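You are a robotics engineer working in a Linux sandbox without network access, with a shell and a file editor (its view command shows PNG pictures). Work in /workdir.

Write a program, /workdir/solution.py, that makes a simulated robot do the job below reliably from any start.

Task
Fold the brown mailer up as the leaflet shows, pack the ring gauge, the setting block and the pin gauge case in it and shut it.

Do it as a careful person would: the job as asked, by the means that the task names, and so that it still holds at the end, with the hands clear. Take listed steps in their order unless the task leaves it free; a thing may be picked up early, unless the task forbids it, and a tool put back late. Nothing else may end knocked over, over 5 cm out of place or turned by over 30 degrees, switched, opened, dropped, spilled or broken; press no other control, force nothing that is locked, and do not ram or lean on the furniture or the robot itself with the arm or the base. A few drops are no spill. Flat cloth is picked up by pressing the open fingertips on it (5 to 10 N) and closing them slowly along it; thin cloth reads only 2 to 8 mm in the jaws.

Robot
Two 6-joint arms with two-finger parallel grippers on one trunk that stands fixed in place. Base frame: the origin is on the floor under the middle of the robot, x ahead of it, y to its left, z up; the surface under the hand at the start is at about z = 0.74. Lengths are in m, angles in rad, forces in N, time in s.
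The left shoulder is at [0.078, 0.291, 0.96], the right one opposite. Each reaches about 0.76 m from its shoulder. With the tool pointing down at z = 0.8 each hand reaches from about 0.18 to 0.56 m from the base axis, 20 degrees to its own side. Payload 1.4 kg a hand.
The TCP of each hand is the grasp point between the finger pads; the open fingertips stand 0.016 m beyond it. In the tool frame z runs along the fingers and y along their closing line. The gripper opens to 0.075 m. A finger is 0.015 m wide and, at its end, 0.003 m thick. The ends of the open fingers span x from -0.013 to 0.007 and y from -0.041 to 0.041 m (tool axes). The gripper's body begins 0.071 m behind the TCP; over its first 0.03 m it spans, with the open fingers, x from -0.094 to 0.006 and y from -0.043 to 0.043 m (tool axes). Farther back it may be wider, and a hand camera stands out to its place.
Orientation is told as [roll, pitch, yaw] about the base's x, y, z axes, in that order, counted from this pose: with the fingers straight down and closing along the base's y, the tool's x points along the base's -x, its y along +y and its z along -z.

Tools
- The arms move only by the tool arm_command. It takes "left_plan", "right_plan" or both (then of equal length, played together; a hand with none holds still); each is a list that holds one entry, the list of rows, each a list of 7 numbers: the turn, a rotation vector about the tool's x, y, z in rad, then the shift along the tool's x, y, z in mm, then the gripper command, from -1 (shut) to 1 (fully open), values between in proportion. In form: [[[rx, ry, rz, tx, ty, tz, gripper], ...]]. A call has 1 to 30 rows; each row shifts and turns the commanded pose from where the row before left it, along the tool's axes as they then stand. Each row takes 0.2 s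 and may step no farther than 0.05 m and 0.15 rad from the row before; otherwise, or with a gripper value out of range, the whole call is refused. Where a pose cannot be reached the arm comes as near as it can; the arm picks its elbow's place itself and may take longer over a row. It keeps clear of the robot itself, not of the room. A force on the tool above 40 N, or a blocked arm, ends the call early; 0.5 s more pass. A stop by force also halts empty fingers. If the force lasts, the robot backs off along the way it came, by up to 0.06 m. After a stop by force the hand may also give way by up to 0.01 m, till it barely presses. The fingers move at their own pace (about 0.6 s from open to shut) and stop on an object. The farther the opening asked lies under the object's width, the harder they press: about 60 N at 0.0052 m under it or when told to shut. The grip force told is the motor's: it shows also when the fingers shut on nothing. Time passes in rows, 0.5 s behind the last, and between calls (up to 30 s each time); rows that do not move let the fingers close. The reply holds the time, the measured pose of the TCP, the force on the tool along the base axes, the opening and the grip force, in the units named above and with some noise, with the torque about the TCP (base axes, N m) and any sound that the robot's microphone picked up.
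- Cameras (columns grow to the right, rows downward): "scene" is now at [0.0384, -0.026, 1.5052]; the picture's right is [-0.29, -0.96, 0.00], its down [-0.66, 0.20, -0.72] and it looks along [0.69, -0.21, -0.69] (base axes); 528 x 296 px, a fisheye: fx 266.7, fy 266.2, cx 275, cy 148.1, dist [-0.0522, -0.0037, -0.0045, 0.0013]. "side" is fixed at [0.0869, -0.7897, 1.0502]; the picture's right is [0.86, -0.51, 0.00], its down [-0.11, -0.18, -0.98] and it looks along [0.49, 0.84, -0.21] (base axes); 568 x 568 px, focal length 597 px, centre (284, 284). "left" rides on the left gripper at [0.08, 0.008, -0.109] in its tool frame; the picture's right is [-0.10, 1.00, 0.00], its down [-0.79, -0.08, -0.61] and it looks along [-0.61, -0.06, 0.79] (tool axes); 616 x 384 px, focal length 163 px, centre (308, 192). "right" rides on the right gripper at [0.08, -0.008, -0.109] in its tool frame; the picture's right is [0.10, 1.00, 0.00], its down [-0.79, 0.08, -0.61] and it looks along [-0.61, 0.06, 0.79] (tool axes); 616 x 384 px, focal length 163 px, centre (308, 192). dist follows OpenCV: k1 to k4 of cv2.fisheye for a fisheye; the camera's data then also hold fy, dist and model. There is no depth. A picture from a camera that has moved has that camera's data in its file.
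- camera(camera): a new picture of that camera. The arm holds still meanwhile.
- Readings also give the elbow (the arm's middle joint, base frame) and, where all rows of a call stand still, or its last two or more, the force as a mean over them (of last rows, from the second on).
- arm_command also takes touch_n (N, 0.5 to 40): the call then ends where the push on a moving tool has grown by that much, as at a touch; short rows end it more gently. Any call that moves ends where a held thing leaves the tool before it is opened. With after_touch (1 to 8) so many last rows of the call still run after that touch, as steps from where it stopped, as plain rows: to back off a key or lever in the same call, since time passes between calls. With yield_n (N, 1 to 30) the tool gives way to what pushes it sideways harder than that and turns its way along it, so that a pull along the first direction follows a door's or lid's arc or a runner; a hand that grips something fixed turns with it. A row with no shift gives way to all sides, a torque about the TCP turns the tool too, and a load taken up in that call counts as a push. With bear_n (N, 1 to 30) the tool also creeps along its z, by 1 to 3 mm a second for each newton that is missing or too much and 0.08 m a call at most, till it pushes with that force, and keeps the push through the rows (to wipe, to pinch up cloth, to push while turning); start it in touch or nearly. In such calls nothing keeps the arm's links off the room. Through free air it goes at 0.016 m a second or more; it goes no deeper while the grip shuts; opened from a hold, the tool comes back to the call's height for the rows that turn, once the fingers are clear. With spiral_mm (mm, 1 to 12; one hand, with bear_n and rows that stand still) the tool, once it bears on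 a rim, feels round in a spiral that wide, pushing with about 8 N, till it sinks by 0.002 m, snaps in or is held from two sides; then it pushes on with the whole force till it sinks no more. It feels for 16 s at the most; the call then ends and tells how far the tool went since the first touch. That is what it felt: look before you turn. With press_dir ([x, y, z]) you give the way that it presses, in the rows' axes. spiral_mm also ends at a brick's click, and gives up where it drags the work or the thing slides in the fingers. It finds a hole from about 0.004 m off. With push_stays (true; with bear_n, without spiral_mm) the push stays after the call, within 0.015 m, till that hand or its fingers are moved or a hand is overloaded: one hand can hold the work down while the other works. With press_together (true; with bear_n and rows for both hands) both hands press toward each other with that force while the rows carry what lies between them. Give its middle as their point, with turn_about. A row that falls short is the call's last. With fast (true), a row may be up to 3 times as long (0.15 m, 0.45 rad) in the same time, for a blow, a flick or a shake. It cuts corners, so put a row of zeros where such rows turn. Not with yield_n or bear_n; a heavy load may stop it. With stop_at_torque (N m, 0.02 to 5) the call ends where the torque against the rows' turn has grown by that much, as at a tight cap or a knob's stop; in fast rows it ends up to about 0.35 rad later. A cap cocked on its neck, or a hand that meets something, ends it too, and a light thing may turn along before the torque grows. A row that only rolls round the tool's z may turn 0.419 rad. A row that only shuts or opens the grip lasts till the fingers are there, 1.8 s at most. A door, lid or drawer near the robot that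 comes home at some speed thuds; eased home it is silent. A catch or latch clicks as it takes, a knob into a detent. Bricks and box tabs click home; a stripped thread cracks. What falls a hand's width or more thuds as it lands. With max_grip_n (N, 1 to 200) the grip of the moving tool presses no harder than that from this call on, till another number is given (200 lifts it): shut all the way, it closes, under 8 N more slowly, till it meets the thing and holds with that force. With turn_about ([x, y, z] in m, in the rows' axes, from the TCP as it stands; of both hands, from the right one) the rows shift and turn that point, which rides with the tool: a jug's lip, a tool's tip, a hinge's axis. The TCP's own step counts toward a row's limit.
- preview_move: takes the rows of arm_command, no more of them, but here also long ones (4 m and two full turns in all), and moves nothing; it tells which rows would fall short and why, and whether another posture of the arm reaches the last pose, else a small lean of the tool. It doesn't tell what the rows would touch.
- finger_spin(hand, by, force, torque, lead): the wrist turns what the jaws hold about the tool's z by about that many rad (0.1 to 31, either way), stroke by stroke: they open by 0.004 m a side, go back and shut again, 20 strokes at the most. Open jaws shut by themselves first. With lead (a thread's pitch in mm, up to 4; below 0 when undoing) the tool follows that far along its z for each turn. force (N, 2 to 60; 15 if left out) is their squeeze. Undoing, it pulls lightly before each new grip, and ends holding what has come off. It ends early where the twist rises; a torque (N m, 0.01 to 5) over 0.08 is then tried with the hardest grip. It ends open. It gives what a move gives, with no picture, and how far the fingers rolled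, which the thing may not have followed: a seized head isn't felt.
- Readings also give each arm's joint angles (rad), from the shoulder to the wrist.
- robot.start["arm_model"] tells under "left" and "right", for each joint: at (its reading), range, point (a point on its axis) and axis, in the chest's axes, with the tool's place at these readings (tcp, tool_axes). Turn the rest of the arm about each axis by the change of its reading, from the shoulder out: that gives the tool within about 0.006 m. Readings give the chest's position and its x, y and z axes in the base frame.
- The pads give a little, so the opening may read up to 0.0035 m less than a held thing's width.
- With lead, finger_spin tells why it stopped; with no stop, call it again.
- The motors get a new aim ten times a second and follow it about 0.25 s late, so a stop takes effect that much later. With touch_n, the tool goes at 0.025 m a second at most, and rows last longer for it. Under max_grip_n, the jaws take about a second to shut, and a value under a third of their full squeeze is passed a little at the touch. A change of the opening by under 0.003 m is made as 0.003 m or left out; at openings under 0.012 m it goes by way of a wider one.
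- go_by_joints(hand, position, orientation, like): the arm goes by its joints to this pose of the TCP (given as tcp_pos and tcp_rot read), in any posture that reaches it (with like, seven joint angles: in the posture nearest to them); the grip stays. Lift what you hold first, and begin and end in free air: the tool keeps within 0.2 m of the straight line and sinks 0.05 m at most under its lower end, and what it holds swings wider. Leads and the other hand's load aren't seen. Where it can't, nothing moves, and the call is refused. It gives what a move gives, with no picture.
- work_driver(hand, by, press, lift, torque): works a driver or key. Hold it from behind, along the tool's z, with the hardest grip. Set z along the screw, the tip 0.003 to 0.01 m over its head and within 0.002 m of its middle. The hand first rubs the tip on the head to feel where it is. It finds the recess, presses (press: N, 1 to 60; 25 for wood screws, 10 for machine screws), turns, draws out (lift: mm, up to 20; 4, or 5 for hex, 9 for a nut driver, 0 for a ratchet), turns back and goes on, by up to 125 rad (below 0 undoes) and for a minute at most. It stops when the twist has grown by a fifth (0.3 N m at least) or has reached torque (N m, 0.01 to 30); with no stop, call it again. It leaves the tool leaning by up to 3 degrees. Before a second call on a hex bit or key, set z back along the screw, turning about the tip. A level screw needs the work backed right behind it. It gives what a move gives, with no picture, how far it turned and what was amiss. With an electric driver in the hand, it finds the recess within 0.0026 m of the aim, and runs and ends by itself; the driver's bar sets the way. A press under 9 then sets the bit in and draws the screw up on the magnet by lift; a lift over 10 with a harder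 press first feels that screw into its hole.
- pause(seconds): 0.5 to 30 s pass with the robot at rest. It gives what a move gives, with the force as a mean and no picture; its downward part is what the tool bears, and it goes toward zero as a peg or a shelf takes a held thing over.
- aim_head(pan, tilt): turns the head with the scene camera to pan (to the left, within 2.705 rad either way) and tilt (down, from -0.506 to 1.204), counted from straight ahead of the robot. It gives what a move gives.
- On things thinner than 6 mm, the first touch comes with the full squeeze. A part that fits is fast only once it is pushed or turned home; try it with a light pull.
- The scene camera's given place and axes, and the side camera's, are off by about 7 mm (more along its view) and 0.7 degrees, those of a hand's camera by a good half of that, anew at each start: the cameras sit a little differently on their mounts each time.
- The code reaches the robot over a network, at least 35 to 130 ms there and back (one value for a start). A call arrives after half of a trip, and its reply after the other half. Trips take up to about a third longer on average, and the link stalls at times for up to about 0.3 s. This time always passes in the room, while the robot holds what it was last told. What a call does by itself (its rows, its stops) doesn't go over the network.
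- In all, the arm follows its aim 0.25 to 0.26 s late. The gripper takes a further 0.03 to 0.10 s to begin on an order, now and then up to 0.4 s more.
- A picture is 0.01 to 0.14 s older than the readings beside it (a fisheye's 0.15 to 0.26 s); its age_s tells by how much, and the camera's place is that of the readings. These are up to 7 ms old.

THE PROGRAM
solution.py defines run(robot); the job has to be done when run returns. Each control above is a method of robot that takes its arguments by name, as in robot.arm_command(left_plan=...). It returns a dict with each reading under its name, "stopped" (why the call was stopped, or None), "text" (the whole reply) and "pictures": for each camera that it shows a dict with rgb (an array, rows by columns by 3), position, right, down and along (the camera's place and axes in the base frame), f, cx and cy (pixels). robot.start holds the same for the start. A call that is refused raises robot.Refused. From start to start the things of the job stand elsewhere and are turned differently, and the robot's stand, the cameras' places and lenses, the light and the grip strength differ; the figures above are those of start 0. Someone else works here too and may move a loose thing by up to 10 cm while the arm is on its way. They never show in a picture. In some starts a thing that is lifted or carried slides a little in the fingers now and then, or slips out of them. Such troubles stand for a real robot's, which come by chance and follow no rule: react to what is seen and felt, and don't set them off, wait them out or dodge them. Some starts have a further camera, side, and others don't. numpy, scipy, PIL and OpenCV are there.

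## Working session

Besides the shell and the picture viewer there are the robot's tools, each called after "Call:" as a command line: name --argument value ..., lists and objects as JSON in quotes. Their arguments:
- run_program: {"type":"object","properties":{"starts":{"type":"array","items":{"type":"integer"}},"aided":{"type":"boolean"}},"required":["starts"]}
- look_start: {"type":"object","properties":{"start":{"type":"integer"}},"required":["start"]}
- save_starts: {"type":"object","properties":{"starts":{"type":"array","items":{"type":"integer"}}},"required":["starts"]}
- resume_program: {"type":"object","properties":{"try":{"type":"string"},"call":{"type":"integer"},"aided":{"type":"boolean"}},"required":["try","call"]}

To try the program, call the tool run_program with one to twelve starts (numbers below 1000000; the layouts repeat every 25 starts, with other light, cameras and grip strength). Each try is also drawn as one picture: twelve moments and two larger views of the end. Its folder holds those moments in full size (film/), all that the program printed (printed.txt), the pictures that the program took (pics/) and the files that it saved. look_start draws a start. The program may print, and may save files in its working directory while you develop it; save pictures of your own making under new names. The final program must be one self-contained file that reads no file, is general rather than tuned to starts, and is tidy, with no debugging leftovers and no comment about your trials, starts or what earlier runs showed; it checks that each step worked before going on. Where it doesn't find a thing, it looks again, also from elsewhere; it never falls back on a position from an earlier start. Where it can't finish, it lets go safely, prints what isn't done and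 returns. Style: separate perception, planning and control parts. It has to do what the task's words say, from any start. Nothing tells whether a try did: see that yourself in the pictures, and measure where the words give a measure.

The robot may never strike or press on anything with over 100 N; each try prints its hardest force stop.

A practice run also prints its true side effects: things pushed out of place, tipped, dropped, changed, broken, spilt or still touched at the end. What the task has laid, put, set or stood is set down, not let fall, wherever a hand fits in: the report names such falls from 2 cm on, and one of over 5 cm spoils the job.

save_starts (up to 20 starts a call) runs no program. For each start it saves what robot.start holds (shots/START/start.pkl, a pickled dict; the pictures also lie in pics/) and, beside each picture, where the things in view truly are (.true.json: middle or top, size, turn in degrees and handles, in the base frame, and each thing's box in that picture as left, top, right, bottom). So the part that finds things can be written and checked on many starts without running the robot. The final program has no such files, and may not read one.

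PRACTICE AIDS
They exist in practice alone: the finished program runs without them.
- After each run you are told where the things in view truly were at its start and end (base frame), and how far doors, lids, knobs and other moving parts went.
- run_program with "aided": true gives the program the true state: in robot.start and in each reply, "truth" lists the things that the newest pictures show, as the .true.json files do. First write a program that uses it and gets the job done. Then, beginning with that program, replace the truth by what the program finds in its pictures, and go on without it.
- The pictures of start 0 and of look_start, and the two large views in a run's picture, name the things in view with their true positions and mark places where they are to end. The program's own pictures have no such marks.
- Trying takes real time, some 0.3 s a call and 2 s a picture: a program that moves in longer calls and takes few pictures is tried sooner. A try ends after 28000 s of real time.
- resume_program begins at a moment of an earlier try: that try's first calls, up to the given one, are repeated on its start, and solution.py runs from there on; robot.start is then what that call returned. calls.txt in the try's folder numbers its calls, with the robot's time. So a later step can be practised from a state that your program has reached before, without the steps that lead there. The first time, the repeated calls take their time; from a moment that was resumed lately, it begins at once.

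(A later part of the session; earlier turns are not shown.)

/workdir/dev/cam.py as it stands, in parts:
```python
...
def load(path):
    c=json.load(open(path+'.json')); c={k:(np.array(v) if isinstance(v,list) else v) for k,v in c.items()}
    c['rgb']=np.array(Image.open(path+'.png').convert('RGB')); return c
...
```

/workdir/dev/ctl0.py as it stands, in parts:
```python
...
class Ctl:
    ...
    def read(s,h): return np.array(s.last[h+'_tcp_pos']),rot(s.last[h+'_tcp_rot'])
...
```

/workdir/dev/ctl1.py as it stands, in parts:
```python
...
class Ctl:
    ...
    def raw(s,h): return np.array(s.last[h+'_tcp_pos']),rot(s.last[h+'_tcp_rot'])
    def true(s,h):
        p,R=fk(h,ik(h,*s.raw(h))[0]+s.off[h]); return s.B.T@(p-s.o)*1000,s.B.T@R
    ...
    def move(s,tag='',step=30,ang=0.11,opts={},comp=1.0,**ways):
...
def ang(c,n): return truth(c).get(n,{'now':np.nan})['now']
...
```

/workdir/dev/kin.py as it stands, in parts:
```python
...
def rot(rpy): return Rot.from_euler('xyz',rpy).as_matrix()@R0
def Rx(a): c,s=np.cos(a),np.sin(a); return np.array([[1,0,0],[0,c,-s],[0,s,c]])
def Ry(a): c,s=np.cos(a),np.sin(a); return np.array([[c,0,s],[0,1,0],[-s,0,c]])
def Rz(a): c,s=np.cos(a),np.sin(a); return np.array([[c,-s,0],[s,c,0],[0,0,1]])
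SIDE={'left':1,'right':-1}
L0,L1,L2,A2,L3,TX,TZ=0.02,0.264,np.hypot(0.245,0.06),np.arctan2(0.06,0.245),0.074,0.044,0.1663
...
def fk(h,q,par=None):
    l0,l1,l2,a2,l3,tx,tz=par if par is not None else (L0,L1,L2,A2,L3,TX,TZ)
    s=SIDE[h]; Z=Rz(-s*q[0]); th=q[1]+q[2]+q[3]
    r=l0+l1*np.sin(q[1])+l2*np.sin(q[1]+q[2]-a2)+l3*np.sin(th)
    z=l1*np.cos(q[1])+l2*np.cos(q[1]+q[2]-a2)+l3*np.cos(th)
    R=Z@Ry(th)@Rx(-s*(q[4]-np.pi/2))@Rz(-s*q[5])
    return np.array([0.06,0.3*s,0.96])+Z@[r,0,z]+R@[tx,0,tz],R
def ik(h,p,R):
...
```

View /tmp/a.png

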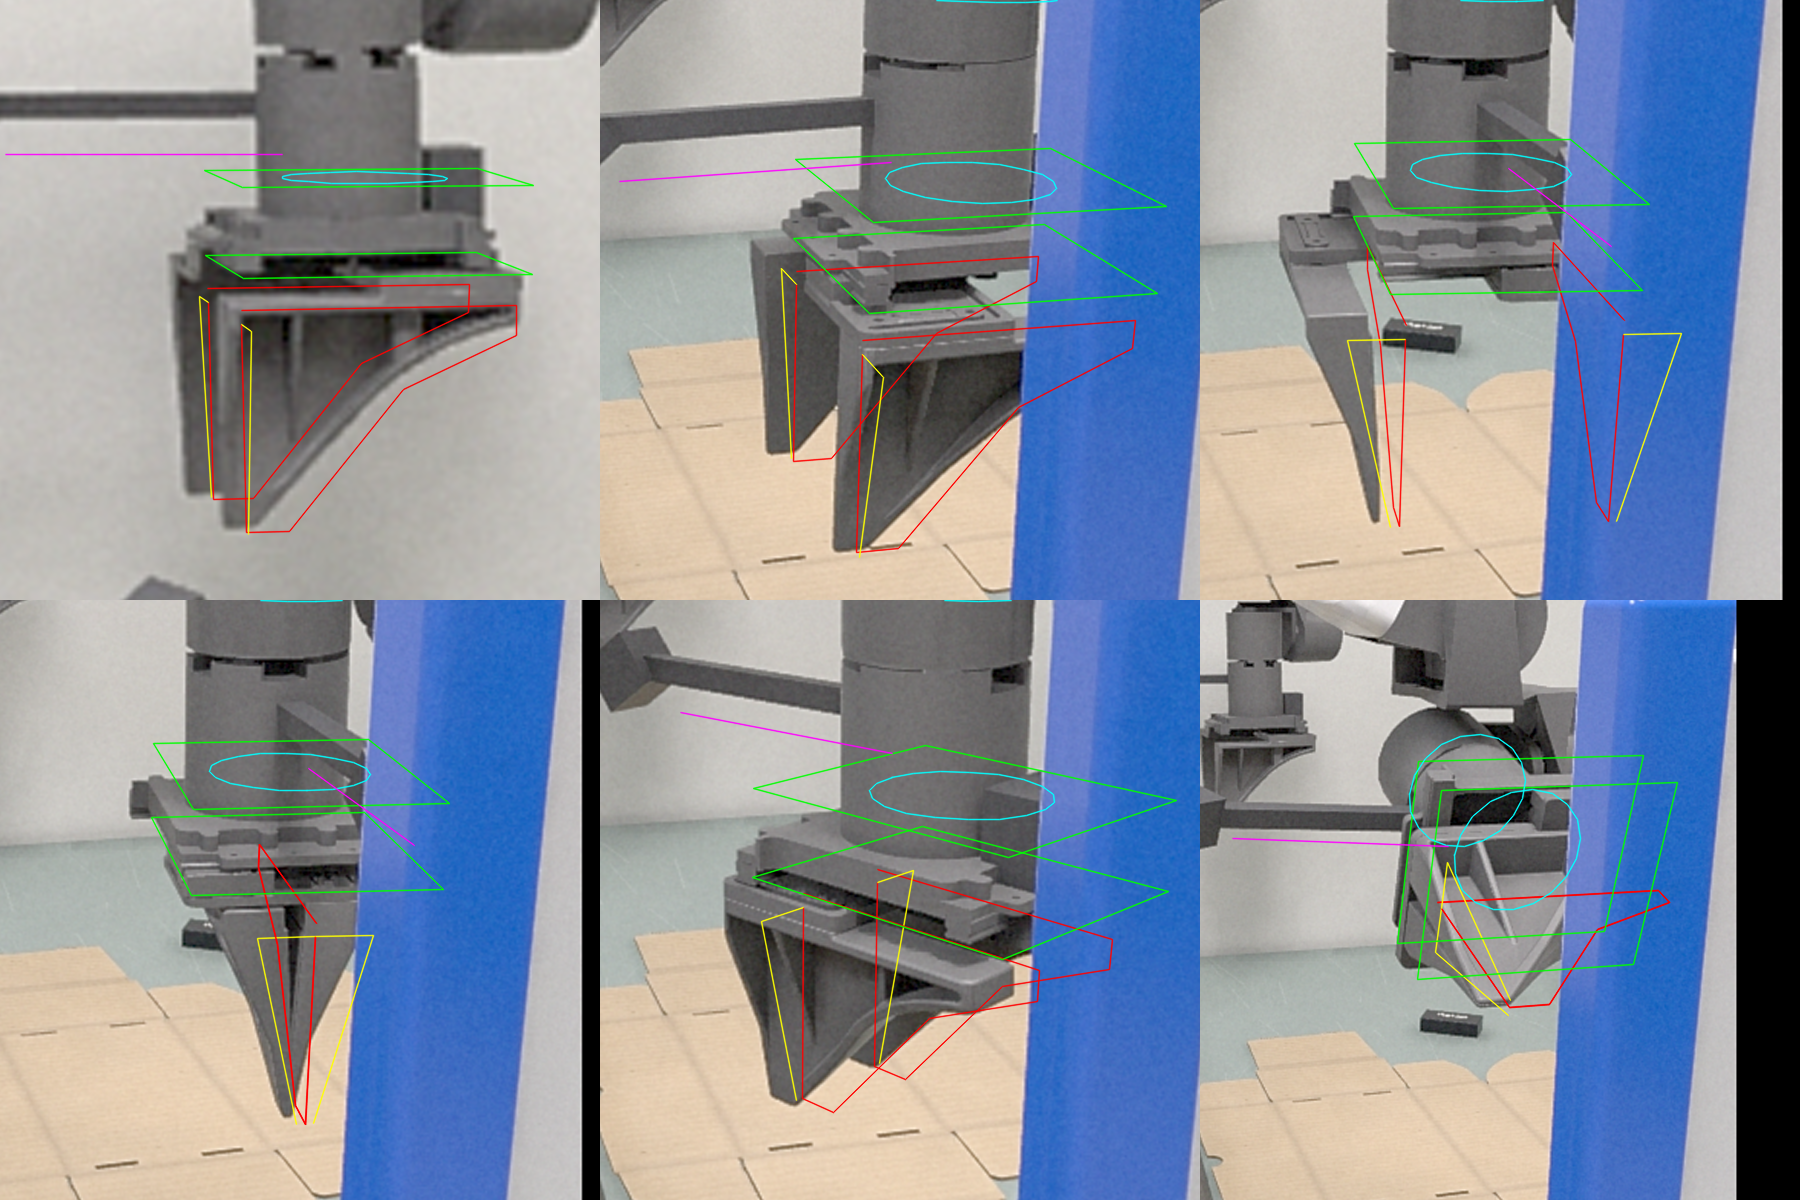

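```bash
cd /workdir/dev; cat > geo.py <<'E'
"""Development-only geometry: clearances and drawings (mm, base frame, z=0 table)."""
import numpy as np, cv2
from scipy.spatial import cKDTree, ConvexHull
from kin import *
def hullpts(V,ds=6):
    V=np.array(V,float); H=ConvexHull(V); out=[V]
    for t in H.simplices:
        a,b,c=V[t]; n=int(max(np.linalg.norm(b-a),np.linalg.norm(c-a),np.linalg.norm(c-b))/ds)+1
        u,v=np.meshgrid(np.arange(n+1),np.arange(n+1)); m=u+v<=n
        out.append(a+np.outer(u[m]/n,b-a)+np.outer(v[m]/n,c-a))
    P=np.vstack(out); _,i=np.unique((P/(ds*0.7)).round(),axis=0,return_index=True)
    return np.vstack([V,P[i]])
def boxv(x,y,z): return [(a,b,c) for a in x for b in y for c in z]
def cyl(cx,r,z): return [(cx+r*np.cos(a),r*np.sin(a),c) for a in np.arange(10)*0.628 for c in z]
FING=[[(7,0,16),(7,3,16),(-7,0,16),(-7,3,16),(7,0,-18),(7,9,-18),(-35,0,-18),(-35,7,-18)],
      [(7,0,-18),(7,9,-18),(-35,0,-18),(-35,7,-18),(7,0,-55),(7,23,-55),(-45,0,-29),(-45,8,-29),(-60,0,-55),(-60,23,-55)],
      [(-45,0,-29),(-45,8,-29),(-70,0,-46),(-70,18,-46),(-92,0,-55),(-92,23,-55),(-92,0,-64),(-92,23,-64),(7,0,-64),(7,23,-64),(7,23,-55),(7,0,-55)]]
BODY=[boxv((6,-94),(-43,43),(-71,-88)),cyl(-44,29,(-88,-190)),boxv((-72,-94),(-15,15),(-88,-110)),boxv((-15,80),(-5,5),(-116,-126))]
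CAM=[(80+a,b,-118+c) for a,c in [(17,3),(-3,17),(-17,-3),(3,-17)] for b in (-20,20)]
FP=np.vstack([hullpts(f,4) for f in FING]); BP=np.vstack([hullpts(b) for b in BODY+[CAM]])
SPH=np.array([(np.cos(a)*np.sin(b),np.sin(a)*np.sin(b),np.cos(b)) for b in np.linspace(0.2,2.94,7) for a in np.arange(10)*0.628])
def arm_hulls(h,q):
    s=SIDE[h]; Z=Rz(-s*q[0]); o=np.array([60,300*s,220.]); P=lambda r,z:o+Z@[r*1000,0,z*1000]
    r,z=L0+L1*np.sin(q[1]),L1*np.cos(q[1]); E=P(r,z); r+=L2*np.sin(q[1]+q[2]-A2); z+=L2*np.cos(q[1]+q[2]-A2); J4=P(r,z)
    th=q[1]+q[2]+q[3]; W=P(r+L3*np.sin(th),z+L3*np.cos(th)); ax=Z@[np.cos(th),0,-np.sin(th)]
    return [np.vstack([a+ra*SPH,b+rb*SPH]) for a,b,ra,rb in [(o,E,40,40),(E+[0,0,40],J4,35,36),(J4,W-ax*45,36,32),(W,W-ax*45,30,32)]]
def hand(h,q,w,dense=True):
    p,R=fk(h,q); p=(p-[0,0,0.74])*1000
    if dense:
        tool=np.vstack([FP+[0,w/2,0],(FP+[0,w/2,0])*[1,-1,1],BP]); A=arm_hulls(h,q)
        arm=np.vstack([a[:70]*(1-u)+a[70:]*u for a in A[1:] for u in np.linspace(0,1,9 if a is A[1] else 4)])
        return tool,p+tool@R.T,arm
    Hs=[(np.array(f,float)+[0,w/2,0])*[1,s,1] for f in FING for s in (1,-1)]+[np.array(b,float) for b in BODY+[CAM]]
    return [p+v@R.T for v in Hs]+arm_hulls(h,q)[1:]
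# panels: name: parent, hinge point, hinge axis, outline (flat)
def panels():
    T={'base':(None,None,None,[(-61.5,-103.3),(61.5,-103.3),(61.5,103.3),(-61.5,103.3)]),
       'F':('base',(-61.5,0),(0,1),[(-61.5,-100),(-61.5,100),(-134.5,100),(-134.5,-100)]),
       'B':('base',(61.5,0),(0,-1),[(61.5,-100),(134.6,-100),(134.6,100),(61.5,100)]),
       'Lid':('B',(134.6,0),(0,-1),[(134.6,-92),(253.5,-92),(253.5,92),(134.6,92)]),
       'T':('Lid',(253.5,0),(0,-1),[(253.5,-88),(303,-88),(316,-83),(321,-70),(321,70),(316,83),(303,88),(253.5,88)])}
    for k,s in (('L',1),('R',-1)):
        m=lambda P,sx=1:[(x*sx,y*s) for x,y in P]; ear=[(63.5,100),(132,100),(131.5,136),(117,159.5),(67,159.5),(63.5,156)]
        T[k+'fe']=('F',(0,100*s),(s,0),m(ear,-1)); T[k+'be']=('B',(0,100*s),(s,0),m(ear))
        T[k+'o']=('base',(0,103.3*s),(s,0),m([(-63,103.3),(63,103.3),(63,176.3),(-63,176.3)]))
        T[k+'t']=(k+'o',(0,176.3*s),(s,0),m([(-60,176.3),(60,176.3),(60,183.1),(-60,183.1)]))
        T[k+'i']=(k+'t',(0,183.1*s),(s,0),m([(-59.5,183.1),(59.5,183.1),(55.5,254),(-55.5,254)]))
        T[k+'w']=('Lid',(0,92*s),(s,0),m([(136.5,92),(246,92),(223,157.5),(189,157.5),(165,142),(148,124),(140,111),(136.5,100)]))
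    return T
PAN=panels()
def frames(ang):
    Fr={'base':(np.eye(3),np.zeros(3))}
    for n,(par,pt,ax,_) in PAN.items():
        if par is None: continue
        R0,t0=Fr[par]; R=Rot.from_rotvec(np.radians(ang.get(n,0))*np.array([*ax,0.])).as_matrix(); c=np.array([*pt,1.4])
        Fr[n]=(R0@R,t0+R0@(c-R@c))
    return Fr
def panel_dist(P,ang,o,B):
    P=(P-o)@B; out={}
    for n,(R,t) in frames(ang).items():
        Q=(P-t)@R; poly=np.array(PAN[n][3],float); a=poly; e=np.roll(poly,-1,0)-a
        near=np.where((np.abs(Q[:,2])<45)&(Q[:,:2]>poly.min(0)-45).all(1)&(Q[:,:2]<poly.max(0)+45).all(1))[0]
        if not len(near): continue
        Q=Q[near]; d=Q[:,None,:2]-a; u=np.clip((d*e).sum(2)/(e*e).sum(1),0,1); D=np.linalg.norm(d-u[...,None]*e,axis=2).min(1)
        cr=e[:,0]*d[...,1]-e[:,1]*d[...,0]; D[(cr>0).all(1)|(cr<0).all(1)]=0
        D=np.hypot(D,Q[:,2]-1.4)-1.4; k=D.argmin(); out[n]=(D[k],near[k])
    return out
def beam_dist(P):
    return np.hypot(np.maximum(P[:,0]-130,0),np.maximum(np.abs(P[:,2]-130)-25,0)).min()
def draw(hulls,az,el,ctr,scale=0.9,size=(520,440)):
    a,e=np.radians([az,el]); v=np.array([np.cos(a)*np.cos(e),np.sin(a)*np.cos(e),np.sin(e)]); r=np.cross([0,0,1],v); r/=np.linalg.norm(r); u=np.cross(v,r)
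    im=np.full((size[1],size[0],3),235,np.uint8); zb=np.full(size[::-1],-1e9); Y,X=np.mgrid[:size[1],:size[0]]
    for V,col in hulls:
        V=np.array(V,float)-ctr; S=np.c_[size[0]/2+scale*V@r,size[1]/2-scale*V@u,V@v]; H=ConvexHull(V)
        for t,eq in zip(H.simplices,H.equations):
            n=eq[:3]
            if n@v<1e-3: continue
            m=np.zeros(size[::-1],np.uint8); cv2.fillConvexPoly(m,(S[t,:2]*16).astype(np.int32),1,shift=4); m=m>0
            z=(-eq[3]-(X[m]-size[0]/2)/scale*(n@r)+(Y[m]-size[1]/2)/scale*(n@u))/(n@v); z=np.clip(z,S[t,2].min(),S[t,2].max()); k=z>zb[m]
            zb[Y[m][k],X[m][k]]=z[k]; im[Y[m][k],X[m][k]]=np.array(col)*(0.6+0.4*(n@(v*0.5+u*0.7+r*0.5)))
    return im
def scene(qs,ws,ang,o,B):
    Hs=[(boxv((60,130),(-380,380),(105,155)),(90,90,90))]
    for h,col in (('left',(110,140,230)),('right',(110,210,130))): Hs+=[(v,col) for v in hand(h,qs[h],ws[h],False)]
    for n,(R,t) in frames(ang).items():
        V=np.array([(*p,z) for p in PAN[n][3] for z in (0,2.8)]); Hs.append(((V@R.T+t)@B.T+o,(230,180,110) if len(n)!=2 and n[-1]!='e' else (215,150,90)))
    return Hs
E
cat > probe.py <<'E'
def experiment(c):
    rng=np.random.default_rng(0); out=[]; Dn=rot([0,0,0])
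    def rnd(h):
        s=SIDE[h]; return Rx(-s*D(rng.uniform(0,45)))@Ry(D(rng.uniform(-20,10)))@Rz(-s*D(rng.uniform(-40,110)))@Dn
    def rows(h,p2,R2,n):
        p,R=c.cmd[h]; r=[]
        for P,Q,k in zip(p2,R2,n):
            rv=Rot.from_matrix(R.T@Q).as_rotvec()/k; p0=p
            for i in range(k):
                pn=p0+(P-p0)*(i+1)/k; r.append([*map(float,rv),*map(float,R.T@(pn-p)*1000),float(c.grip[h])]); p=pn; R=R@Rot.from_rotvec(rv).as_matrix()
        return r
    c.o=np.array([0.35,0,0.74]); c.B=np.eye(3); c.off={h:np.zeros(6) for h in SIDE}; c.aim={h:c.true(h) for h in SIDE}
    c.move(right=[([0,-330,200],Dn,1)])
    for k in range(8):
        R=rnd('left'); g=[1,-1][k%2]
        c.move(left=[([0,30,90],R,g)]*3,right=[([0,-330,200],Dn,g)]*3)
        for j in range(8):
            Q=rnd('right'); end=np.array([0.35+rng.uniform(-.1,.08),0.06,0.83+rng.uniform(-0.02,0.04)]); st=end+[0,-0.232,0]
            r=c.robot.preview_move(right_plan=[rows('right',[st,end],[Q,Q],[1,29])])
            out.append(dict(kind='arm',left=c.raw('left'),g=g,st=st,end=end,Q=Q,text=r['text']))
    c.move(left=[([0,350,200],Dn,1)])
    for j in range(30):
        Q=Ry(D(rng.uniform(-30,0)))@rnd('right'); st=np.array([0.33,rng.uniform(-0.25,0.05),rng.uniform(0.76,0.9)]); end=st+[-0.232,0,0]
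        r=c.robot.preview_move(right_plan=[rows('right',[st,end],[Q,Q],[1,29])])
        out.append(dict(kind='beam',g=g,st=st,end=end,Q=Q,text=r['text']))
    pickle.dump(out,open('probe.pkl','wb'))
E
cat kin.py ctl1.py probe.py > ../solution.py
```

```text
(no output)
```

Call:
run_program --starts '[2]'

```text
start 2: the program ran to its end; ended at 42 s after 104 calls; force stops 0; side effects: none; picture: runs/014_start2/film.png
truly, at the start (base frame, m): brown mailer middle [0.389, 0.031, 0.741], turned -88.0 degrees; ring gauge middle [0.727, 0.368, 0.748], turned -105.0 degrees; brown mailer inside top [0.393, 0.031, 0.743], turned -88.0 degrees; setting block middle [0.535, 0.274, 0.748], turned 149.0 degrees; pin gauge case middle [0.511, -0.377, 0.748], turned -105.0 degrees; brown mailer right front ear middle [0.297, -0.1, 0.741], turned to -0.0 degrees (shut 90.0, open 0.0); brown mailer front wall middle [0.292, 0.027, 0.741], turned to 0.0 degrees (shut 90.0, open 0.0); brown mailer right outer wall middle [0.394, -0.109, 0.741], turned to -0.0 degrees (shut 90.0, open 0.0); brown mailer right wall top middle [0.396, -0.149, 0.741], turned to 0.0 degrees (shut 90.0, open 0.0); brown mailer right inner wall middle [0.397, -0.188, 0.741], turned to 0.0 degrees (shut 90.0, open 0.0); brown mailer right back ear middle [0.491, -0.093, 0.741], turned to 0.0 degrees (shut 90.0, open 0.0); brown mailer left front ear middle [0.288, 0.155, 0.741], turned to -0.0 degrees (shut 90.0, open 0.0); brown mailer back wall middle [0.488, 0.034, 0.741], turned to -0.0 degrees (shut 90.0, open 0.0); brown mailer left inner wall middle [0.382, 0.25, 0.741], turned to 0.0 degrees (shut 90.0, open 0.0); brown mailer left outer wall middle [0.385, 0.171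, 0.741], turned to 0.0 degrees (shut 90.0, open 0.0); brown mailer left wall top middle [0.383, 0.211, 0.741], turned to 0.0 degrees (shut 90.0, open 0.0)
truly, at the end (base frame, m): brown mailer middle [0.389, 0.031, 0.741], turned -88.0 degrees; ring gauge middle [0.727, 0.368, 0.748], turned -105.0 degrees; brown mailer inside top [0.393, 0.031, 0.743], turned -88.0 degrees; setting block middle [0.535, 0.274, 0.748], turned 149.0 degrees; pin gauge case middle [0.511, -0.377, 0.748], turned -105.0 degrees; brown mailer left inner wall middle [0.382, 0.25, 0.741], turned to 0.0 degrees (shut 90.0, open 0.0); brown mailer left wall top middle [0.383, 0.211, 0.741], turned to 0.0 degrees (shut 90.0, open 0.0); brown mailer right inner wall middle [0.397, -0.188, 0.741], turned to 0.0 degrees (shut 90.0, open 0.0); brown mailer left outer wall middle [0.385, 0.171, 0.741], turned to 0.0 degrees (shut 90.0, open 0.0); brown mailer right wall top middle [0.396, -0.149, 0.741], turned to 0.0 degrees (shut 90.0, open 0.0); brown mailer left front ear middle [0.288, 0.155, 0.741], turned to -0.0 degrees (shut 90.0, open 0.0); brown mailer right outer wall middle [0.394, -0.109, 0.741], turned to -0.0 degrees (shut 90.0, open 0.0); brown mailer left back ear middle [0.482, 0.162, 0.741], turned to 0.0 degrees (shut 90.0, open 0.0); brown mailer right front ear middle [0.297, -0.1, 0.741], turned to -0.0 degrees (shut 90.0, open 0.0); brown mailer right back ear middle [0.491, -0.093, 0.741], turned to 0.0 degrees (shut 90.0, open 0.0); brown mailer left lid wing middle [0.58, 0.157, 0.741], turned to 0.0 degrees (shut 90.0, open 0.0)
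truly, parts that move: brown mailer right front ear turns from 90 (shut) to 0 (open) degrees: -0 at the start, -0 to -0 on the way, -0 at the end; brown mailer front wall turns from 90 (shut) to 0 (open) degrees: 0 at the start, 0 to 0 on the way, 0 at the end; brown mailer right outer wall turns from 90 (shut) to 0 (open) degrees: -0 at the start, -0 to -0 on the way, -0 at the end; brown mailer right wall top turns from 90 (shut) to 0 (open) degrees: 0 at the start, 0 to 0 on the way, 0 at the end; brown mailer right inner wall turns from 90 (shut) to 0 (open) degrees: 0 at the start, 0 to 0 on the way, 0 at the end; brown mailer right back ear turns from 90 (shut) to 0 (open) degrees: 0 at the start, 0 to 0 on the way, 0 at the end; brown mailer left front ear turns from 90 (shut) to 0 (open) degrees: -0 at the start, -0 to -0 on the way, -0 at the end; brown mailer back wall turns from 90 (shut) to 0 (open) degrees: -0 at the start, -0 to -0 on the way, -0 at the end
```

```bash
cd /workdir/dev; cat > probe_an.py <<'E'
import pickle,re
from geo import *
O=pickle.load(open('../runs/014_start2/probe.pkl','rb'))
print(O[0]['text']); print(O[-1]['text'])
res=[];hs=[]
for o in O:
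    ls=[l for l in re.split(r'[\n;]',o['text']) if 'row' in l]
    m=[(int(re.search(r'rows? (\d+)',l).group(1)),l) for l in ls if re.search(r'rows? (\d+)',l) and 'meet' in l]
    if not m: res.append((o['kind'],None)); continue
    k,l=m[0]; w=(o['g']+1)*37.5; ds=[]
    for kk in (k-2,k-1):
        p=o['st']+(o['end']-o['st'])*kk/29; q=ik('right',p,o['Q'])[0]; t,P,A=hand('right',q,w)
        if o['kind']=='arm':
            t2,P2,A2_=hand('left',ik('left',*o['left'])[0],w); d,i=cKDTree(np.vstack([P2,A2_])).query(np.vstack([P,A])); j=d.argmin()
            ds.append(d[j]); info=(t[j].round() if j<len(t) else 'arm', t2[i[j]].round() if i[j]<len(t) else 'arm')
        else: PA=np.vstack([P,A]); d=np.hypot(np.maximum(PA[:,0]-130,0),np.maximum(np.abs(PA[:,2]-130)-25,0)); j=d.argmin(); ds.append(d[j]); info=(t[j].round() if j<len(t) else 'arm',PA[j].round())
    print(o['kind'],o['g'],k,np.round(ds),*info)
E
python3 probe_an.py
```

```text
right hand would fall short: row 16, 17, 18, 19, 20, 21, 22, 23, 24, 25, 26, 27, 28, 29, 30 (row 16: the arm would meet the other arm; short by 0.006 m and 0.0 rad; no clear posture reaches the last pose from here)
right hand would fall short: row 8, 9, 10, 11, 12, 13, 14, 15, 16, 17, 18, 19, 20, 21, 22, 23, 24, 25, 26, 27, 28, 29, 30 (row 8: the arm would meet the robot's body; short by 0.005 m and 0.0 rad; no clear posture reaches the last pose from here)
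arm 1 16 [1. 0.] [-82. -46. -49.] [-33. -60. -55.]
arm 1 28 [1. 0.] [-80. -60. -63.] [  -3.   -5. -126.]
arm 1 29 [0. 0.] [ -3. -58. -48.] [ -3. -38.  -1.]
arm -1 20 [1. 0.] [  92.   -5. -112.] [ -69.  -12. -133.]
arm -1 17 [1. 0.] [  6.  31. -88.] [-81.  -4. -64.]
arm -1 15 [13.  5.] [-21.  43. -71.] [-94. -43. -71.]
arm -1 8 [6. 2.] [-94.  35. -71.] [-94. -11. -97.]
arm -1 11 [2. 1.] [-85.  39. -71.] [-92.  16. -64.]
arm -1 17 [0. 0.] [-85.  -6. -51.] [-69. -11. -88.]
arm -1 16 [0. 0.] [-48.   0. -34.] [-77.  -6. -64.]
arm -1 12 [1. 1.] [-75. -21. -51.] [-94.  26. -78.]
arm 1 25 [0. 0.] [-17.  12. -71.] [-47. -60. -55.]
arm 1 23 [0. 0.] [-17.  38. -31.] [-52. -38. -57.]
arm 1 23 [3. 3.] [ -94.  -15. -110.] [  92.   15. -112.]
arm -1 21 [1. 0.] [-75.  19. -48.] [-85. -20. -71.]
arm -1 21 [0. 0.] [-44.  39. -71.] [-68.  -5. -88.]
arm -1 24 [1. 0.] [  6.  37. -87.] [-55. -23. -55.]
arm -1 15 [2. 1.] [ -5.  23. -60.] [-88. -43. -81.]
arm -1 14 [19. 12.] [-35.  43. -87.] [-94. -43. -71.]
arm -1 13 [0. 1.] [-94. -20. -77.] [-59. -43. -81.]
arm -1 19 [0. 0.] [-67. -18. -46.] [-80. -35. -71.]
arm 1 24 [0. 0.] [-47.  43. -73.] [-58.  39. -88.]
arm 1 27 [0. 0.] [-30. -12. -71.] [-72.  44. -44.]
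arm 1 6 [7. 2.] [-92. -60. -55.] [-92.  60. -55.]
arm 1 7 [9. 5.] [-92.  51. -64.] [ -94.  -15. -110.]
arm 1 17 [0. 0.] [-55.  50. -46.] [-45.  44. -55.]
arm 1 9 [3. 2.] [-88.  38. -53.] [-82. -43. -88.]
arm 1 25 [0. 0.] [-25.  38. -60.] [-35.  58. -64.]
arm 1 19 [0. 0.] [ -19.   11. -105.] [-92.  57. -60.]
arm -1 10 [8. 2.] [-94.  43. -88.] [-35. -43. -71.]
arm -1 24 [0. 0.] [-49. -13. -38.] [-13. -23. -64.]
arm -1 25 [0. 0.] [ -8.   8. -18.] [-81.  20. -50.]
arm -1 17 [0. 0.] [-92.   7. -55.] [ -83.  -15. -106.]
arm -1 15 [5. 1.] [-89.  22. -54.] [-65. -43. -77.]
arm -1 24 [0. 0.] [-26.  21. -52.] [-73.   0. -45.]
arm 1 20 [0. 0.] [  0.  43. -81.] [-69. -41. -64.]
arm 1 22 [0. 0.] [-67.  38. -48.] [ -70.   10. -105.]
arm 1 25 [0. 0.] [-26. -20. -71.] [-84.  60. -63.]
arm 1 20 [0. 0.] [-56. -25. -99.] [-92. -41. -60.]
arm 1 15 [1. 0.] [-29.  57. -49.] [-56. -38. -41.]
arm 1 18 [1. 1.] [-58.  59. -51.] [-49.  17. -88.]
arm -1 23 [0. 0.] [ -21.   17. -105.] [-94.  14. -77.]
arm -1 20 [0. 0.] [-94.  -3. -80.] [-52. -28. -99.]
arm -1 25 [0. 0.] [ -19.   11. -128.] [-92.  20. -64.]
arm -1 14 [0. 0.] [-92.   7. -60.] [-52.  16. -42.]
arm -1 19 [0. 0.] [-82.  43. -87.] [ -72.    2. -110.]
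beam -1 19 [2. 0.] [  77.   20. -101.] [ 127. -281.  152.]
beam -1 20 [0. 0.] [  97.  -20. -115.] [ 53. -76. 149.]
beam -1 4 [43. 35.] [  83.  -20. -135.] [165. -63. 121.]
beam -1 20 [40. 32.] [  7.  17. -38.] [ 161. -170.  162.]
beam -1 5 [37. 29.] [  97.   20. -115.] [ 159. -139.  121.]
beam -1 22 [20. 13.] [  7. -15. -33.] [142. -12. 160.]
beam -1 22 [13.  7.] [  7.  17. -38.] [136. -12. 157.]
beam -1 9 [41. 33.] [  97.  -20. -115.] [ 163. -104.  111.]
beam -1 9 [34. 26.] [  97.   20. -115.] [ 156. -167.  124.]
beam -1 22 [19. 12.] [  7.  16. -36.] [140. -46. 161.]
beam -1 12 [7. 0.] [  83.   20. -135.] [ 129. -148.  140.]
beam -1 16 [25. 25.] [  77.  -20. -101.] [ 114. -240.  180.]
beam -1 19 [0. 0.] [  80.   -5. -116.] [112. -59. 155.]
beam -1 16 [18. 18.] [  77.  -20. -101.] [ 111. -241.  173.]
beam -1 23 [7. 0.] [  7. -16. -36.] [ 130. -124.  155.]
beam -1 17 [27. 27.] [  77.  -20. -101.] [  86. -240.  182.]
beam -1 21 [10. 10.] [  77.  -20. -101.] [  69. -189.  165.]
beam -1 18 [0. 0.] [  80.    5. -116.] [ 128. -179.  153.]
beam -1 21 [0. 0.] [  77.  -20. -101.] [  68. -150.  152.]
beam -1 15 [0. 0.] [  80.   -5. -116.] [ 119. -330.  143.]
beam -1 17 [0. 0.] [-62.  43. -71.] [121. -86. 154.]
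beam -1 22 [8. 3.] [  7.  20. -48.] [ 131. -148.  158.]
beam -1 8 [30. 22.] [  83.   20. -135.] [ 152. -270.  104.]
```

```bash
mkdir -p /workdir/src; cd /workdir/src; cat > a_kin.py <<'E'
"""Folds the brown mailer, packs the three gauges into it and shuts it.

Lengths are in mm and angles in degrees unless a name says otherwise. The "table frame" is the base frame
lowered to the table top. The "box frame" lies under the middle of the mailer's base, x toward the lid.
"""
from collections import namedtuple

import cv2
import numpy as np
from scipy.ndimage import map_coordinates
from scipy.optimize import least_squares
from scipy.spatial.transform import Rotation

TABLE_Z = 0.74
SIDE = {'left': 1, 'right': -1}
OTHER = {'left': 'right', 'right': 'left'}


class Trouble(Exception):
    """A step did not work."""


# ----------------------------------------------------------------------------------------------------------------
# Geometry of the robot
# ----------------------------------------------------------------------------------------------------------------

def vec(*values):
    return np.array(values, float)


def turn(axis, degrees):
    """Rotation matrix about a coordinate axis (0, 1 or 2)."""
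    c, s = np.cos(np.radians(degrees)), np.sin(np.radians(degrees))
    i, j = (axis + 1) % 3, (axis + 2) % 3
    matrix = np.eye(3)
    matrix[i, i], matrix[i, j], matrix[j, i], matrix[j, j] = c, -s, s, c
    return matrix


def sin(degrees):
    return np.sin(np.radians(degrees))


def cos(degrees):
    return np.cos(np.radians(degrees))


def atan2(y, x):
    return np.degrees(np.arctan2(y, x))


def to_table(point_m):
    return (np.array(point_m, float) - [0, 0, TABLE_Z]) * 1000


class Frame(namedtuple('Frame', 'p R')):
    """A position with its axes."""

    def point(self, local):
        return np.asarray(local) @ self.R.T + self.p

    def local(self, point):
        return (np.asarray(point) - self.p) @ self.R

    def then(self, inner):
        return Frame(self.point(inner.p), self.R @ inner.R)

    def inverse(self):
        return Frame(-self.p @ self.R, self.R.T)


def flat_frame(x, y, yaw):
    return Frame(vec(x, y, 0), turn(2, yaw))


TOOL_DOWN = np.diag([-1.0, 1.0, -1.0])
FINGERTIP = vec(0, 0, 16)
SHOULDER_LINK, UPPER_ARM, FOREARM, WRIST_LINK, FOREARM_BEND = 20.0, 264.0, 252.24, 74.0, 13.76
WRIST_TO_TCP = vec(44, 0, 166.3)
JOINT_LOW = vec(-148, -88, 2, -88, 2, -118)
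JOINT_HIGH = vec(173, 118, 175, 88, 178, 118)


def shoulder(hand):
    return vec(60, 300 * SIDE[hand], 220)


def forward(hand, q):
    """The TCP's frame for six joint angles."""
    s, pitch, fore = SIDE[hand], q[1] + q[2] + q[3], q[1] + q[2] - FOREARM_BEND
    swing = turn(2, -s * q[0])
    out = SHOULDER_LINK + UPPER_ARM * sin(q[1]) + FOREARM * sin(fore) + WRIST_LINK * sin(pitch)
    up = UPPER_ARM * cos(q[1]) + FOREARM * cos(fore) + WRIST_LINK * cos(pitch)
    axes = swing @ turn(1, pitch) @ turn(0, -s * (q[4] - 90)) @ turn(2, -s * q[5])
    return Frame(shoulder(hand) + swing @ [out, 0, up] + axes @ WRIST_TO_TCP, axes)


def inverse(hand, tcp):
    """The joint angles for a TCP frame, and how far they are from the nearest limit (negative: out of reach)."""
    s, wrist = SIDE[hand], tcp.p - tcp.R @ WRIST_TO_TCP - shoulder(hand)
    swing = atan2(wrist[1], wrist[0])
    axes = turn(2, -swing) @ tcp.R
    pitch = atan2(axes[0, 2], axes[2, 2]) % 360
    out = np.hypot(wrist[0], wrist[1]) - SHOULDER_LINK - WRIST_LINK * sin(pitch)
    up = wrist[2] - WRIST_LINK * cos(pitch)
    reach = np.hypot(out, up)
    elbow = np.degrees(np.arccos(np.clip((reach ** 2 - UPPER_ARM ** 2 - FOREARM ** 2) / (2 * UPPER_ARM * FOREARM), -1, 1)))
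    lift = atan2(out, up) - atan2(FOREARM * sin(elbow), UPPER_ARM + FOREARM * cos(elbow))
    bend = np.degrees(np.arcsin(np.clip(-axes[1, 2], -1, 1)))
    q = vec(-s * swing, lift, elbow + FOREARM_BEND, pitch - lift - elbow - FOREARM_BEND, 90 - s * bend,
            -s * atan2(axes[1, 0], axes[1, 1]))
    return q, min((q - JOINT_LOW).min(), (JOINT_HIGH - q).min(), (UPPER_ARM + FOREARM - reach) / 2)


def read_tcp(reply, hand):
    axes = Rotation.from_euler('xyz', reply[hand + '_tcp_rot']).as_matrix() @ TOOL_DOWN
    return Frame(to_table(reply[hand + '_tcp_pos']), axes)


def attitude(hand, camera=180, out=0, back=0):
    """Tool axes. camera: where the hand's camera stands (180 toward the robot, 90 toward the hand's own side);
    out and back: how far the hand leans to its own side and toward the robot."""
    s = SIDE[hand]
    return turn(0, -s * out) @ turn(1, -back) @ turn(2, s * (camera - 180)) @ TOOL_DOWN


E
cat > d_control.py <<'E'
# ----------------------------------------------------------------------------------------------------------------
# Control
# ----------------------------------------------------------------------------------------------------------------

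JOINT_FRICTION = vec(0.3, 0.95, 0.75, 0.75, 0.6, 0.45)      # degrees that a joint trails its command
JOINT_STIFFNESS = vec(50, 50, 50, 13, 13, 11)               # N m per rad
OPEN = 75.0

# A waypoint: the point between the fingertips, the tool's axes, the opening and the force to press with.
Way = namedtuple('Way', 'tip R width force', defaults=(0.0, (0, 0, 0)))


def blend(a, b, part):
    spin = Rotation.from_matrix(a.R.T @ b.R).as_rotvec()
    return Way(a.tip + (b.tip - a.tip) * part, a.R @ Rotation.from_rotvec(spin * part).as_matrix(),
               a.width + (b.width - a.width) * part, a.force + (b.force - a.force) * part)


def way_in(frame, way):
    """A waypoint given in a frame, told in that frame's parent."""
    return Way(frame.point(way.tip), frame.R @ way.R, float(way.width), frame.R @ np.array(way.force, float))


class Arm:
    """Turns the true poses wanted of one hand into rows for its soft, slightly misread joints."""

    def __init__(self, hand, reply):
        self.hand = hand
        self.offsets = np.zeros(6)
        self.restart(reply, 1000 * reply[hand + '_width'])

    def true_tcp(self, reply):
        return forward(self.hand, inverse(self.hand, read_tcp(reply, self.hand))[0] + self.offsets)

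    def restart(self, reply, width):
        tcp = self.true_tcp(reply)
        self.command = read_tcp(reply, self.hand)
        self.aim = Way(tcp.point(FINGERTIP), tcp.R, width, np.zeros(3))
        self.lead = np.zeros(6)

    def joints(self, way):
        return inverse(self.hand, Frame(way.tip - way.R @ FINGERTIP, way.R))

    def give(self, q, force):
        """How far the joints give under a force at the fingertip."""
        if not force.any():
            return np.zeros(6)
        tip = forward(self.hand, q).point(FINGERTIP)
        levers = [(forward(self.hand, q + 0.01 * e).point(FINGERTIP) - tip) / np.radians(0.01) for e in np.eye(6)]
        return np.degrees(np.array(levers) @ force / 1000 / JOINT_STIFFNESS)

    def row(self, way):
        q = self.joints(way)[0]
        self.lead = np.clip(self.lead + 2 * (q - self.joints(self.aim)[0]), -JOINT_FRICTION, JOINT_FRICTION)
        command = forward(self.hand, q - self.offsets + self.lead + self.give(q, way.force))
        step = self.command.inverse().then(command)
        self.command, self.aim = command, way
        grip = np.clip(2 * way.width / OPEN - 1, -1, 1)
        return [float(v) for v in (*Rotation.from_matrix(step.R).as_rotvec(), *step.p, grip)]


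class Hands:
    """Moves both hands along waypoints given in the box frame."""

    def __init__(self, robot):
        self.robot = robot
        self.reply = robot.start
        self.arms = {hand: Arm(hand, self.reply) for hand in SIDE}
        self.frame = flat_frame(0, 0, 0)

    def aim(self, hand):
        return way_in(self.frame.inverse(), self.arms[hand].aim)

    def tip(self, hand):
        return self.frame.local(self.arms[hand].true_tcp(self.reply).point(FINGERTIP))

    def force(self, hand):
        return np.array(self.reply[hand + '_wrist_force']) @ self.frame.R

    def width(self, hand):
        return 1000 * self.reply[hand + '_width']

    def sample(self, ways, step):
        """Splits the hands' waypoints, which are passed together, into steps of one row."""
        last = {hand: self.arms[hand].aim for hand in ways}
        path = []
        for k in range(max(map(len, ways.values()))):
            goal = {hand: way_in(self.frame, way[min(k, len(way) - 1)]) for hand, way in ways.items()}
            count = 1
            for hand in ways:
                a, b = last[hand], goal[hand]
                spin = np.degrees(Rotation.from_matrix(a.R.T @ b.R).magnitude())
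                count = max(count, np.linalg.norm(b.tip - a.tip) / step, spin / min(6, 2 + step / 4),
                            np.linalg.norm(b.force - a.force) / 3, abs(b.width - a.width) / step / 2)
            count = int(np.ceil(count))
            path += [{hand: blend(last[hand], goal[hand], (i + 1) / count) for hand in ways} for i in range(count)]
            last = goal
        return path

    def move(self, step=30, options=None, **ways):
        self.play(self.sample(ways, step), options or {})

    def play(self, path, options):
        for first in range(0, len(path), 30):
            plans = {hand + '_plan': [[self.arms[hand].row(point[hand]) for point in path[first:first + 30]]]
                     for hand in path[0]}
            self.reply = self.robot.arm_command(**plans, **options)
            if self.reply['stopped'] or 'out of reach' in self.reply['text']:
                for hand in path[0]:
                    self.arms[hand].restart(self.reply, self.arms[hand].aim.width)
                raise Trouble('a move fell short: %s' % (self.reply['stopped'] or 'out of reach'))


E
cd ../dev; cat > hooks.py <<'E'
# ---- development hooks (never part of the final program) ----
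import pickle, glob, os, sys
LOG=sys.stdout if os.environ.get('DRY') else open('log.txt','w')
def say(*a): print(*a,file=LOG,flush=True)
SHORT={'front wall':'F','back wall':'B','lid':'Lid','tuck flap':'T'}
for _s in ['left','right']:
    for _n,_k in [('front ear','fe'),('back ear','be'),('outer wall','o'),('wall top','t'),('inner wall','i'),('lid wing','w')]: SHORT[_s+' '+_n]=_s[0].upper()+_k
def things(tr): return tr['things'] if isinstance(tr,dict) else tr
def ints(v): return '('+' '.join('%.0f'%(x+0.0) for x in np.round(v)+0.0)+')'
class Dev(Hands):
    def __init__(s,robot):
        super().__init__(robot); s.log=[]; s.states=[]; s.n=0; s.ang={}; s.box=None; s.st=None; s.tag=''; s.extra={}; s.items={}
        s.see(s.reply); s.resumed=False
        if s.reply['time']>0:
            q=s.q(); best=None
            for f in sorted(glob.glob('/workdir/runs/*/states.pkl'))[::-1]:
                for st in pickle.load(open(f,'rb')):
                    if 'arms' in st and abs(st['time']-s.reply['time'])<0.06 and np.abs(st['q']-q).max()<0.01: best=st
                if best: break
            if best:
                for h,(o,c,a,l) in best['arms'].items(): A=s.arms[h]; A.offsets,A.command,A.aim,A.lead=o,Frame(*c),Way(*a),l
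                s.frame=Frame(*best['frame']); s.ang={**best['ang'],**s.ang}; s.extra=best['extra']; s.n=best['n']; s.resumed=True; say('restored',f,s.n)
            else: say('NOT restored')
    def q(s): return np.r_[s.reply['left_joint angles'],s.reply['right_joint angles']]
    def see(s,r):
        tr=r.get('truth')
        if not tr: return
        T={t['name']:t for t in things(tr)}; s.T=T
        for n,k in SHORT.items():
            if 'brown mailer '+n in T: s.ang[k]=T['brown mailer '+n]['now']
        seen={k for n,k in SHORT.items() if 'brown mailer '+n in T}
        s.items.update({n:T[n] for n in ('ring gauge','setting block','pin gauge case') if n in T})
        m=T.get('brown mailer'); out=''
        if m:
            s.box=(m['centre'][0]*1000,m['centre'][1]*1000,(m['yaw']+180)%180-90); out='box %s z%.0f t%.0f '%(ints(s.box),m['centre'][2]*1000-741,m['tilt'])
        out+=' '.join('%s=%.0f'%(k,v) for k,v in s.ang.items() if abs(v)>0.6 and k in seen)
        if out!=s.st: say('       ',out); s.st=out
    def keep(s):
        s.states.append(dict(time=s.reply['time'],q=s.q(),n=s.n,frame=tuple(s.frame),ang=dict(s.ang),extra=pickle.loads(pickle.dumps(s.extra)),arms={h:(A.offsets.copy(),tuple(A.command),tuple(A.aim),A.lead) for h,A in s.arms.items()}))
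    def play(s,path,options):
        for i in range(0,len(path),30):
            try: super().play(path[i:i+30],options)
            finally:
                s.n+=1; r=s.reply
                say('#%d %.0fs %s'%(s.n,r['time'],s.tag),*['| %s %s err%s F%s w%.1f'%(h[0],ints(s.aim(h).tip),ints(s.tip(h)-s.aim(h).tip),ints(s.force(h)),s.width(h)) for h in path[0]])
                odd=[l for l in r['text'].split('\n') if not l.startswith(('time','left_','right_','chest','head pan','left joints','right joints','truth'))]
                if odd or r['stopped']: say('   !!',r['stopped'],odd)
                s.see(r); s.keep()
    def snap(s,*cams):
        for cam in cams:
            r=s.robot.camera(camera=cam); s.n+=1; say('#%d pic'%s.n,cam); s.see(r)
            s.log.append(dict(kind='pic',n=s.n,cam=cam,pic=r['pictures'][cam],truth=r.get('truth'),ang=dict(s.ang),box=s.box,tag=s.tag,frame=tuple(s.frame),offsets={h:A.offsets.copy() for h,A in s.arms.items()},reply={k:v for k,v in s.reply.items() if k!='pictures'}))
    def head(s,pan,tilt):
        s.reply=s.robot.aim_head(pan=pan,tilt=tilt); s.n+=1; s.keep()
    def reframe(s):
        if s.box: s.frame=flat_frame(*s.box)
    def expect(s,**k): pass
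    def draw(s): pass
    def save(s): pickle.dump(s.log,open('log.pkl','wb')); pickle.dump(s.states,open('states.pkl','wb'))
OFF2={'left':vec(0.4,1.0,-1.6,1.9,2.3,-0.9),'right':vec(1.,-0.5,1.1,-2.1,1.7,0.7)}
def run(robot):
    c=(Dry if os.environ.get('DRY') else Dev)(robot)
    if not c.resumed:
        for h,A in c.arms.items(): A.offsets=OFF2[h]; A.restart(c.reply,75)
    try: experiment(c)
    except Trouble as e: say('TROUBLE',e); c.snap('left','right','side')
    finally: c.save()
E
cat > dry.py <<'E'
import os,sys,pickle; os.environ['DRY']='1'
import geo; from scipy.spatial import cKDTree; from PIL import Image
exec(open('/workdir/solution.py').read())
IMS=[]
class Dry(Dev):
    def __init__(s,robot): super().__init__(robot); s.to={}; s.box=None; s.pts={}
    def tip(s,h): return s.aim(h).tip
    def expect(s,**k): s.to=k
    def snap(s,*c): pass
    def head(s,*a): pass
    def save(s): pass
    def reframe(s): s.frame=flat_frame(*[float(v) for v in os.environ.get('BOX','360 0 0').split()])
    def play(s,path,options):
        worst={}; a0=dict(s.ang)
        def note(k,v,i,info=''):
            if k not in worst or v<worst[k][0]: worst[k]=(v,i,info)
        for i,pt in enumerate(path):
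            for k,v in s.to.items(): s.ang[k]=a0.get(k,0)+(v-a0.get(k,0))*(i+1)/len(path)
            for h,w in pt.items():
                row=s.arms[h].row(w); q,m=s.arms[h].joints(w); note('ik '+h[0],m,i,ints(q))
                if np.linalg.norm(row[:3])>0.149 or np.linalg.norm(row[3:6])>49: note('ROW',-1,i,str(np.round(row,2)))
            for h,A in s.arms.items():
                if h in pt or h not in s.pts: s.pts[h]=geo.hand(h,np.radians(A.joints(A.aim)[0]),A.aim.width)
            P={h:np.vstack(v[1:]) for h,v in s.pts.items()}; name=lambda h,j:ints(s.pts[h][0][j]) if j<len(s.pts[h][0]) else 'arm'
            d,k=cKDTree(P['left']).query(P['right'],distance_upper_bound=40); j=d.argmin()
            if np.isfinite(d[j]): note('hands',d[j],i,name('left',k[j])+name('right',j))
            for h in pt:
                t=s.pts[h][0]; far=np.r_[t[:,2]<-12,np.ones(len(s.pts[h][2]),bool)]; idx=np.where(far)[0]; Q=P[h][far]
                note('table '+h[0],Q[:,2].min()+4,i,name(h,idx[Q[:,2].argmin()]))
                d=np.hypot(np.maximum(Q[:,0]-160,0),np.maximum(np.abs(Q[:,2]-130)-25,0))+1e3*(Q[:,2]>200); note('beam '+h[0],d.min(),i,name(h,idx[d.argmin()]))
                for n,(d,j) in geo.panel_dist(Q,s.ang,s.frame.p,s.frame.R).items(): note(n+' '+h[0],d+6,i,name(h,idx[j]))
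        s.to={}; s.n+=1
        bad=['%s %.0f@%d%s'%(k,v-(0 if k[:2] in('ik','ha','be','RO') else 4 if k[:2]=='ta' else 6),i,info) for k,(v,i,info) in worst.items() if v<(5 if k[:2]=='ik' else 13)]
        if bad: say('%d %s [%d]:'%(s.n,s.tag,len(path)),'; '.join(bad))
    def draw(s):
        Hs=geo.scene({h:np.radians(A.joints(A.aim)[0]) for h,A in s.arms.items()},{h:A.aim.width for h,A in s.arms.items()},s.ang,s.frame.p,s.frame.R)
        az,el=[float(v) for v in os.environ.get('VIEW','150 25').split()]
        if os.environ.get('DRAW'): im=geo.draw(Hs,az,el,s.frame.point([0,0,100]),0.75,(440,360)); cv2.putText(im,'%d %s'%(s.n,s.tag),(4,14),0,0.45,(0,0,0)); IMS.append(im)
class Fake: start=pickle.load(open('/workdir/shots/2/start.pkl','rb'))
Fake.start.pop('truth',None)
run(Fake)
if IMS:
    while len(IMS)%4: IMS.append(IMS[0]*0)
    Image.fromarray(np.vstack([np.hstack(IMS[i:i+4]) for i in range(0,len(IMS),4)])).save('/tmp/a.png')
E
cat > b.sh <<'E'
#!/bin/bash
# build an experiment: b.sh exp.py
cd /workdir; cat src/[a-e]_*.py dev/hooks.py dev/$1 > solution.py
E
chmod +x b.sh
cat > exp2.py <<'E'
def W(h,x,y,z,cam=180,out=0,back=0,w=0,F=(0,0,0)):
    s=SIDE[h]; return Way(vec(x,s*y,z),attitude(h,cam,out,back),w,(F[0],s*F[1],F[2]))
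def shift(c):
    c.tag='shift'; c.frame=flat_frame(389.4,30.8,1.95)
    c.move(**{h:[W(h,0,130,60,160,10),W(h,0,130,8,160,10)] for h in SIDE})
    c.move(10,**{h:[W(h,0,130,3,160,10,F=(0,0,-7))] for h in SIDE})
    new=flat_frame(360,0,0); t0={h:c.tip(h) for h in SIDE}; c.frame=new
    c.move(6,**{h:[W(h,0,130,3,160,10,F=(-2,-2*SIDE[h],-7))] for h in SIDE})
    say([ints(c.tip(h)-t0[h]) for h in SIDE])
    c.move(10,**{h:[W(h,0,130,3,160,10),W(h,0,130,50,160,10)] for h in SIDE})
    c.reframe()
def arc(h,hinge,u,y,th,r,cam,out,back,Ft=0,w=0):
    # hinge along y at x=hinge, flap pointing along u*x when flat
    n=vec(-u*sin(th),0,cos(th)); e=vec(u*cos(th),0,sin(th)); p=vec(hinge,y,1.4)+r*e-np.interp(th,[0,60,120,180],[1.4,4,3,1.4])*n
    return W(h,*p,cam,out,back,w,n*Ft)
def front(c):
    c.tag='hold'; H,K='left','right'
    c.move(**{H:[W(H,10,35,50,170,30),W(H,10,35,8,170,30)],K:[W(K,-142,20,50,90,0,12),W(K,-142,20,6,90,0,12)]})
    c.move(10,**{H:[W(H,10,35,3,170,30,F=(0,0,-15))],K:[W(K,-142,20,-2,90,0,12)]}); c.draw()
    c.tag='edge'; c.snap('right')
    c.move(6,**{H:[W(H,10,35,3,170,30,F=(-3,0,-15))],K:[W(K,-122,20,-1,90,0,12)]}); c.snap('right')
    for th0,th1 in [(0,20),(20,50),(50,90),(90,130)]:
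        c.tag='arc%d'%th1; c.expect(F=th1)
        c.move(6,**{K:[arc(K,-61.5,-1,np.interp(t,[50,110],[20,45]),t,55,90,np.interp(t,[20,110],[0,35]),np.interp(t,[0,30,90],[12,18,12]),np.interp(t,[0,30,180],[0,2,4])) for t in np.arange(th0+5,th1+1,5)]}); c.draw()
        if th1 in (20,90): c.snap('right')
    c.tag='let go'; c.move(**{H:[W(H,10,35,3,170,30),W(H,40,60,60,170,30)]})
    for th0,th1 in [(130,160),(160,180)]:
        c.tag='arc%d'%th1; c.expect(F=th1)
        c.move(6,**{K:[arc(K,-61.5,-1,45,t,55,90,np.interp(t,[130,170],[35,15]),12,np.interp(t,[130,180],[3,8])) for t in np.arange(th0+5,th1+1,5)]}); c.draw()
    c.snap('side'); c.tag='back'; c.expect(F=88)
    c.move(10,**{K:[arc(K,-61.5,-1,45,t,55,90,15,12) for t in np.arange(180,69,-10)]}); c.snap('side','left')
def experiment(c):
    shift(c); front(c)
E
./b.sh exp2.py; DRAW=1 python3 dry.py
```

```text
['(0 0 0)', '(0 0 0)']
5 hold [15]: beam r 0@12(6 43 -71)
6 hold [5]: beam r 0@0(-54 27 -139)
7 edge [4]: beam r 1@0(-53 28 -150)
10 arc90 [8]: F r 5@7(5 -8 -12)
11 arc130 [8]: F r 5@0(5 -8 -12)
15 back [14]: F r 6@2(5 -8 -12)
```

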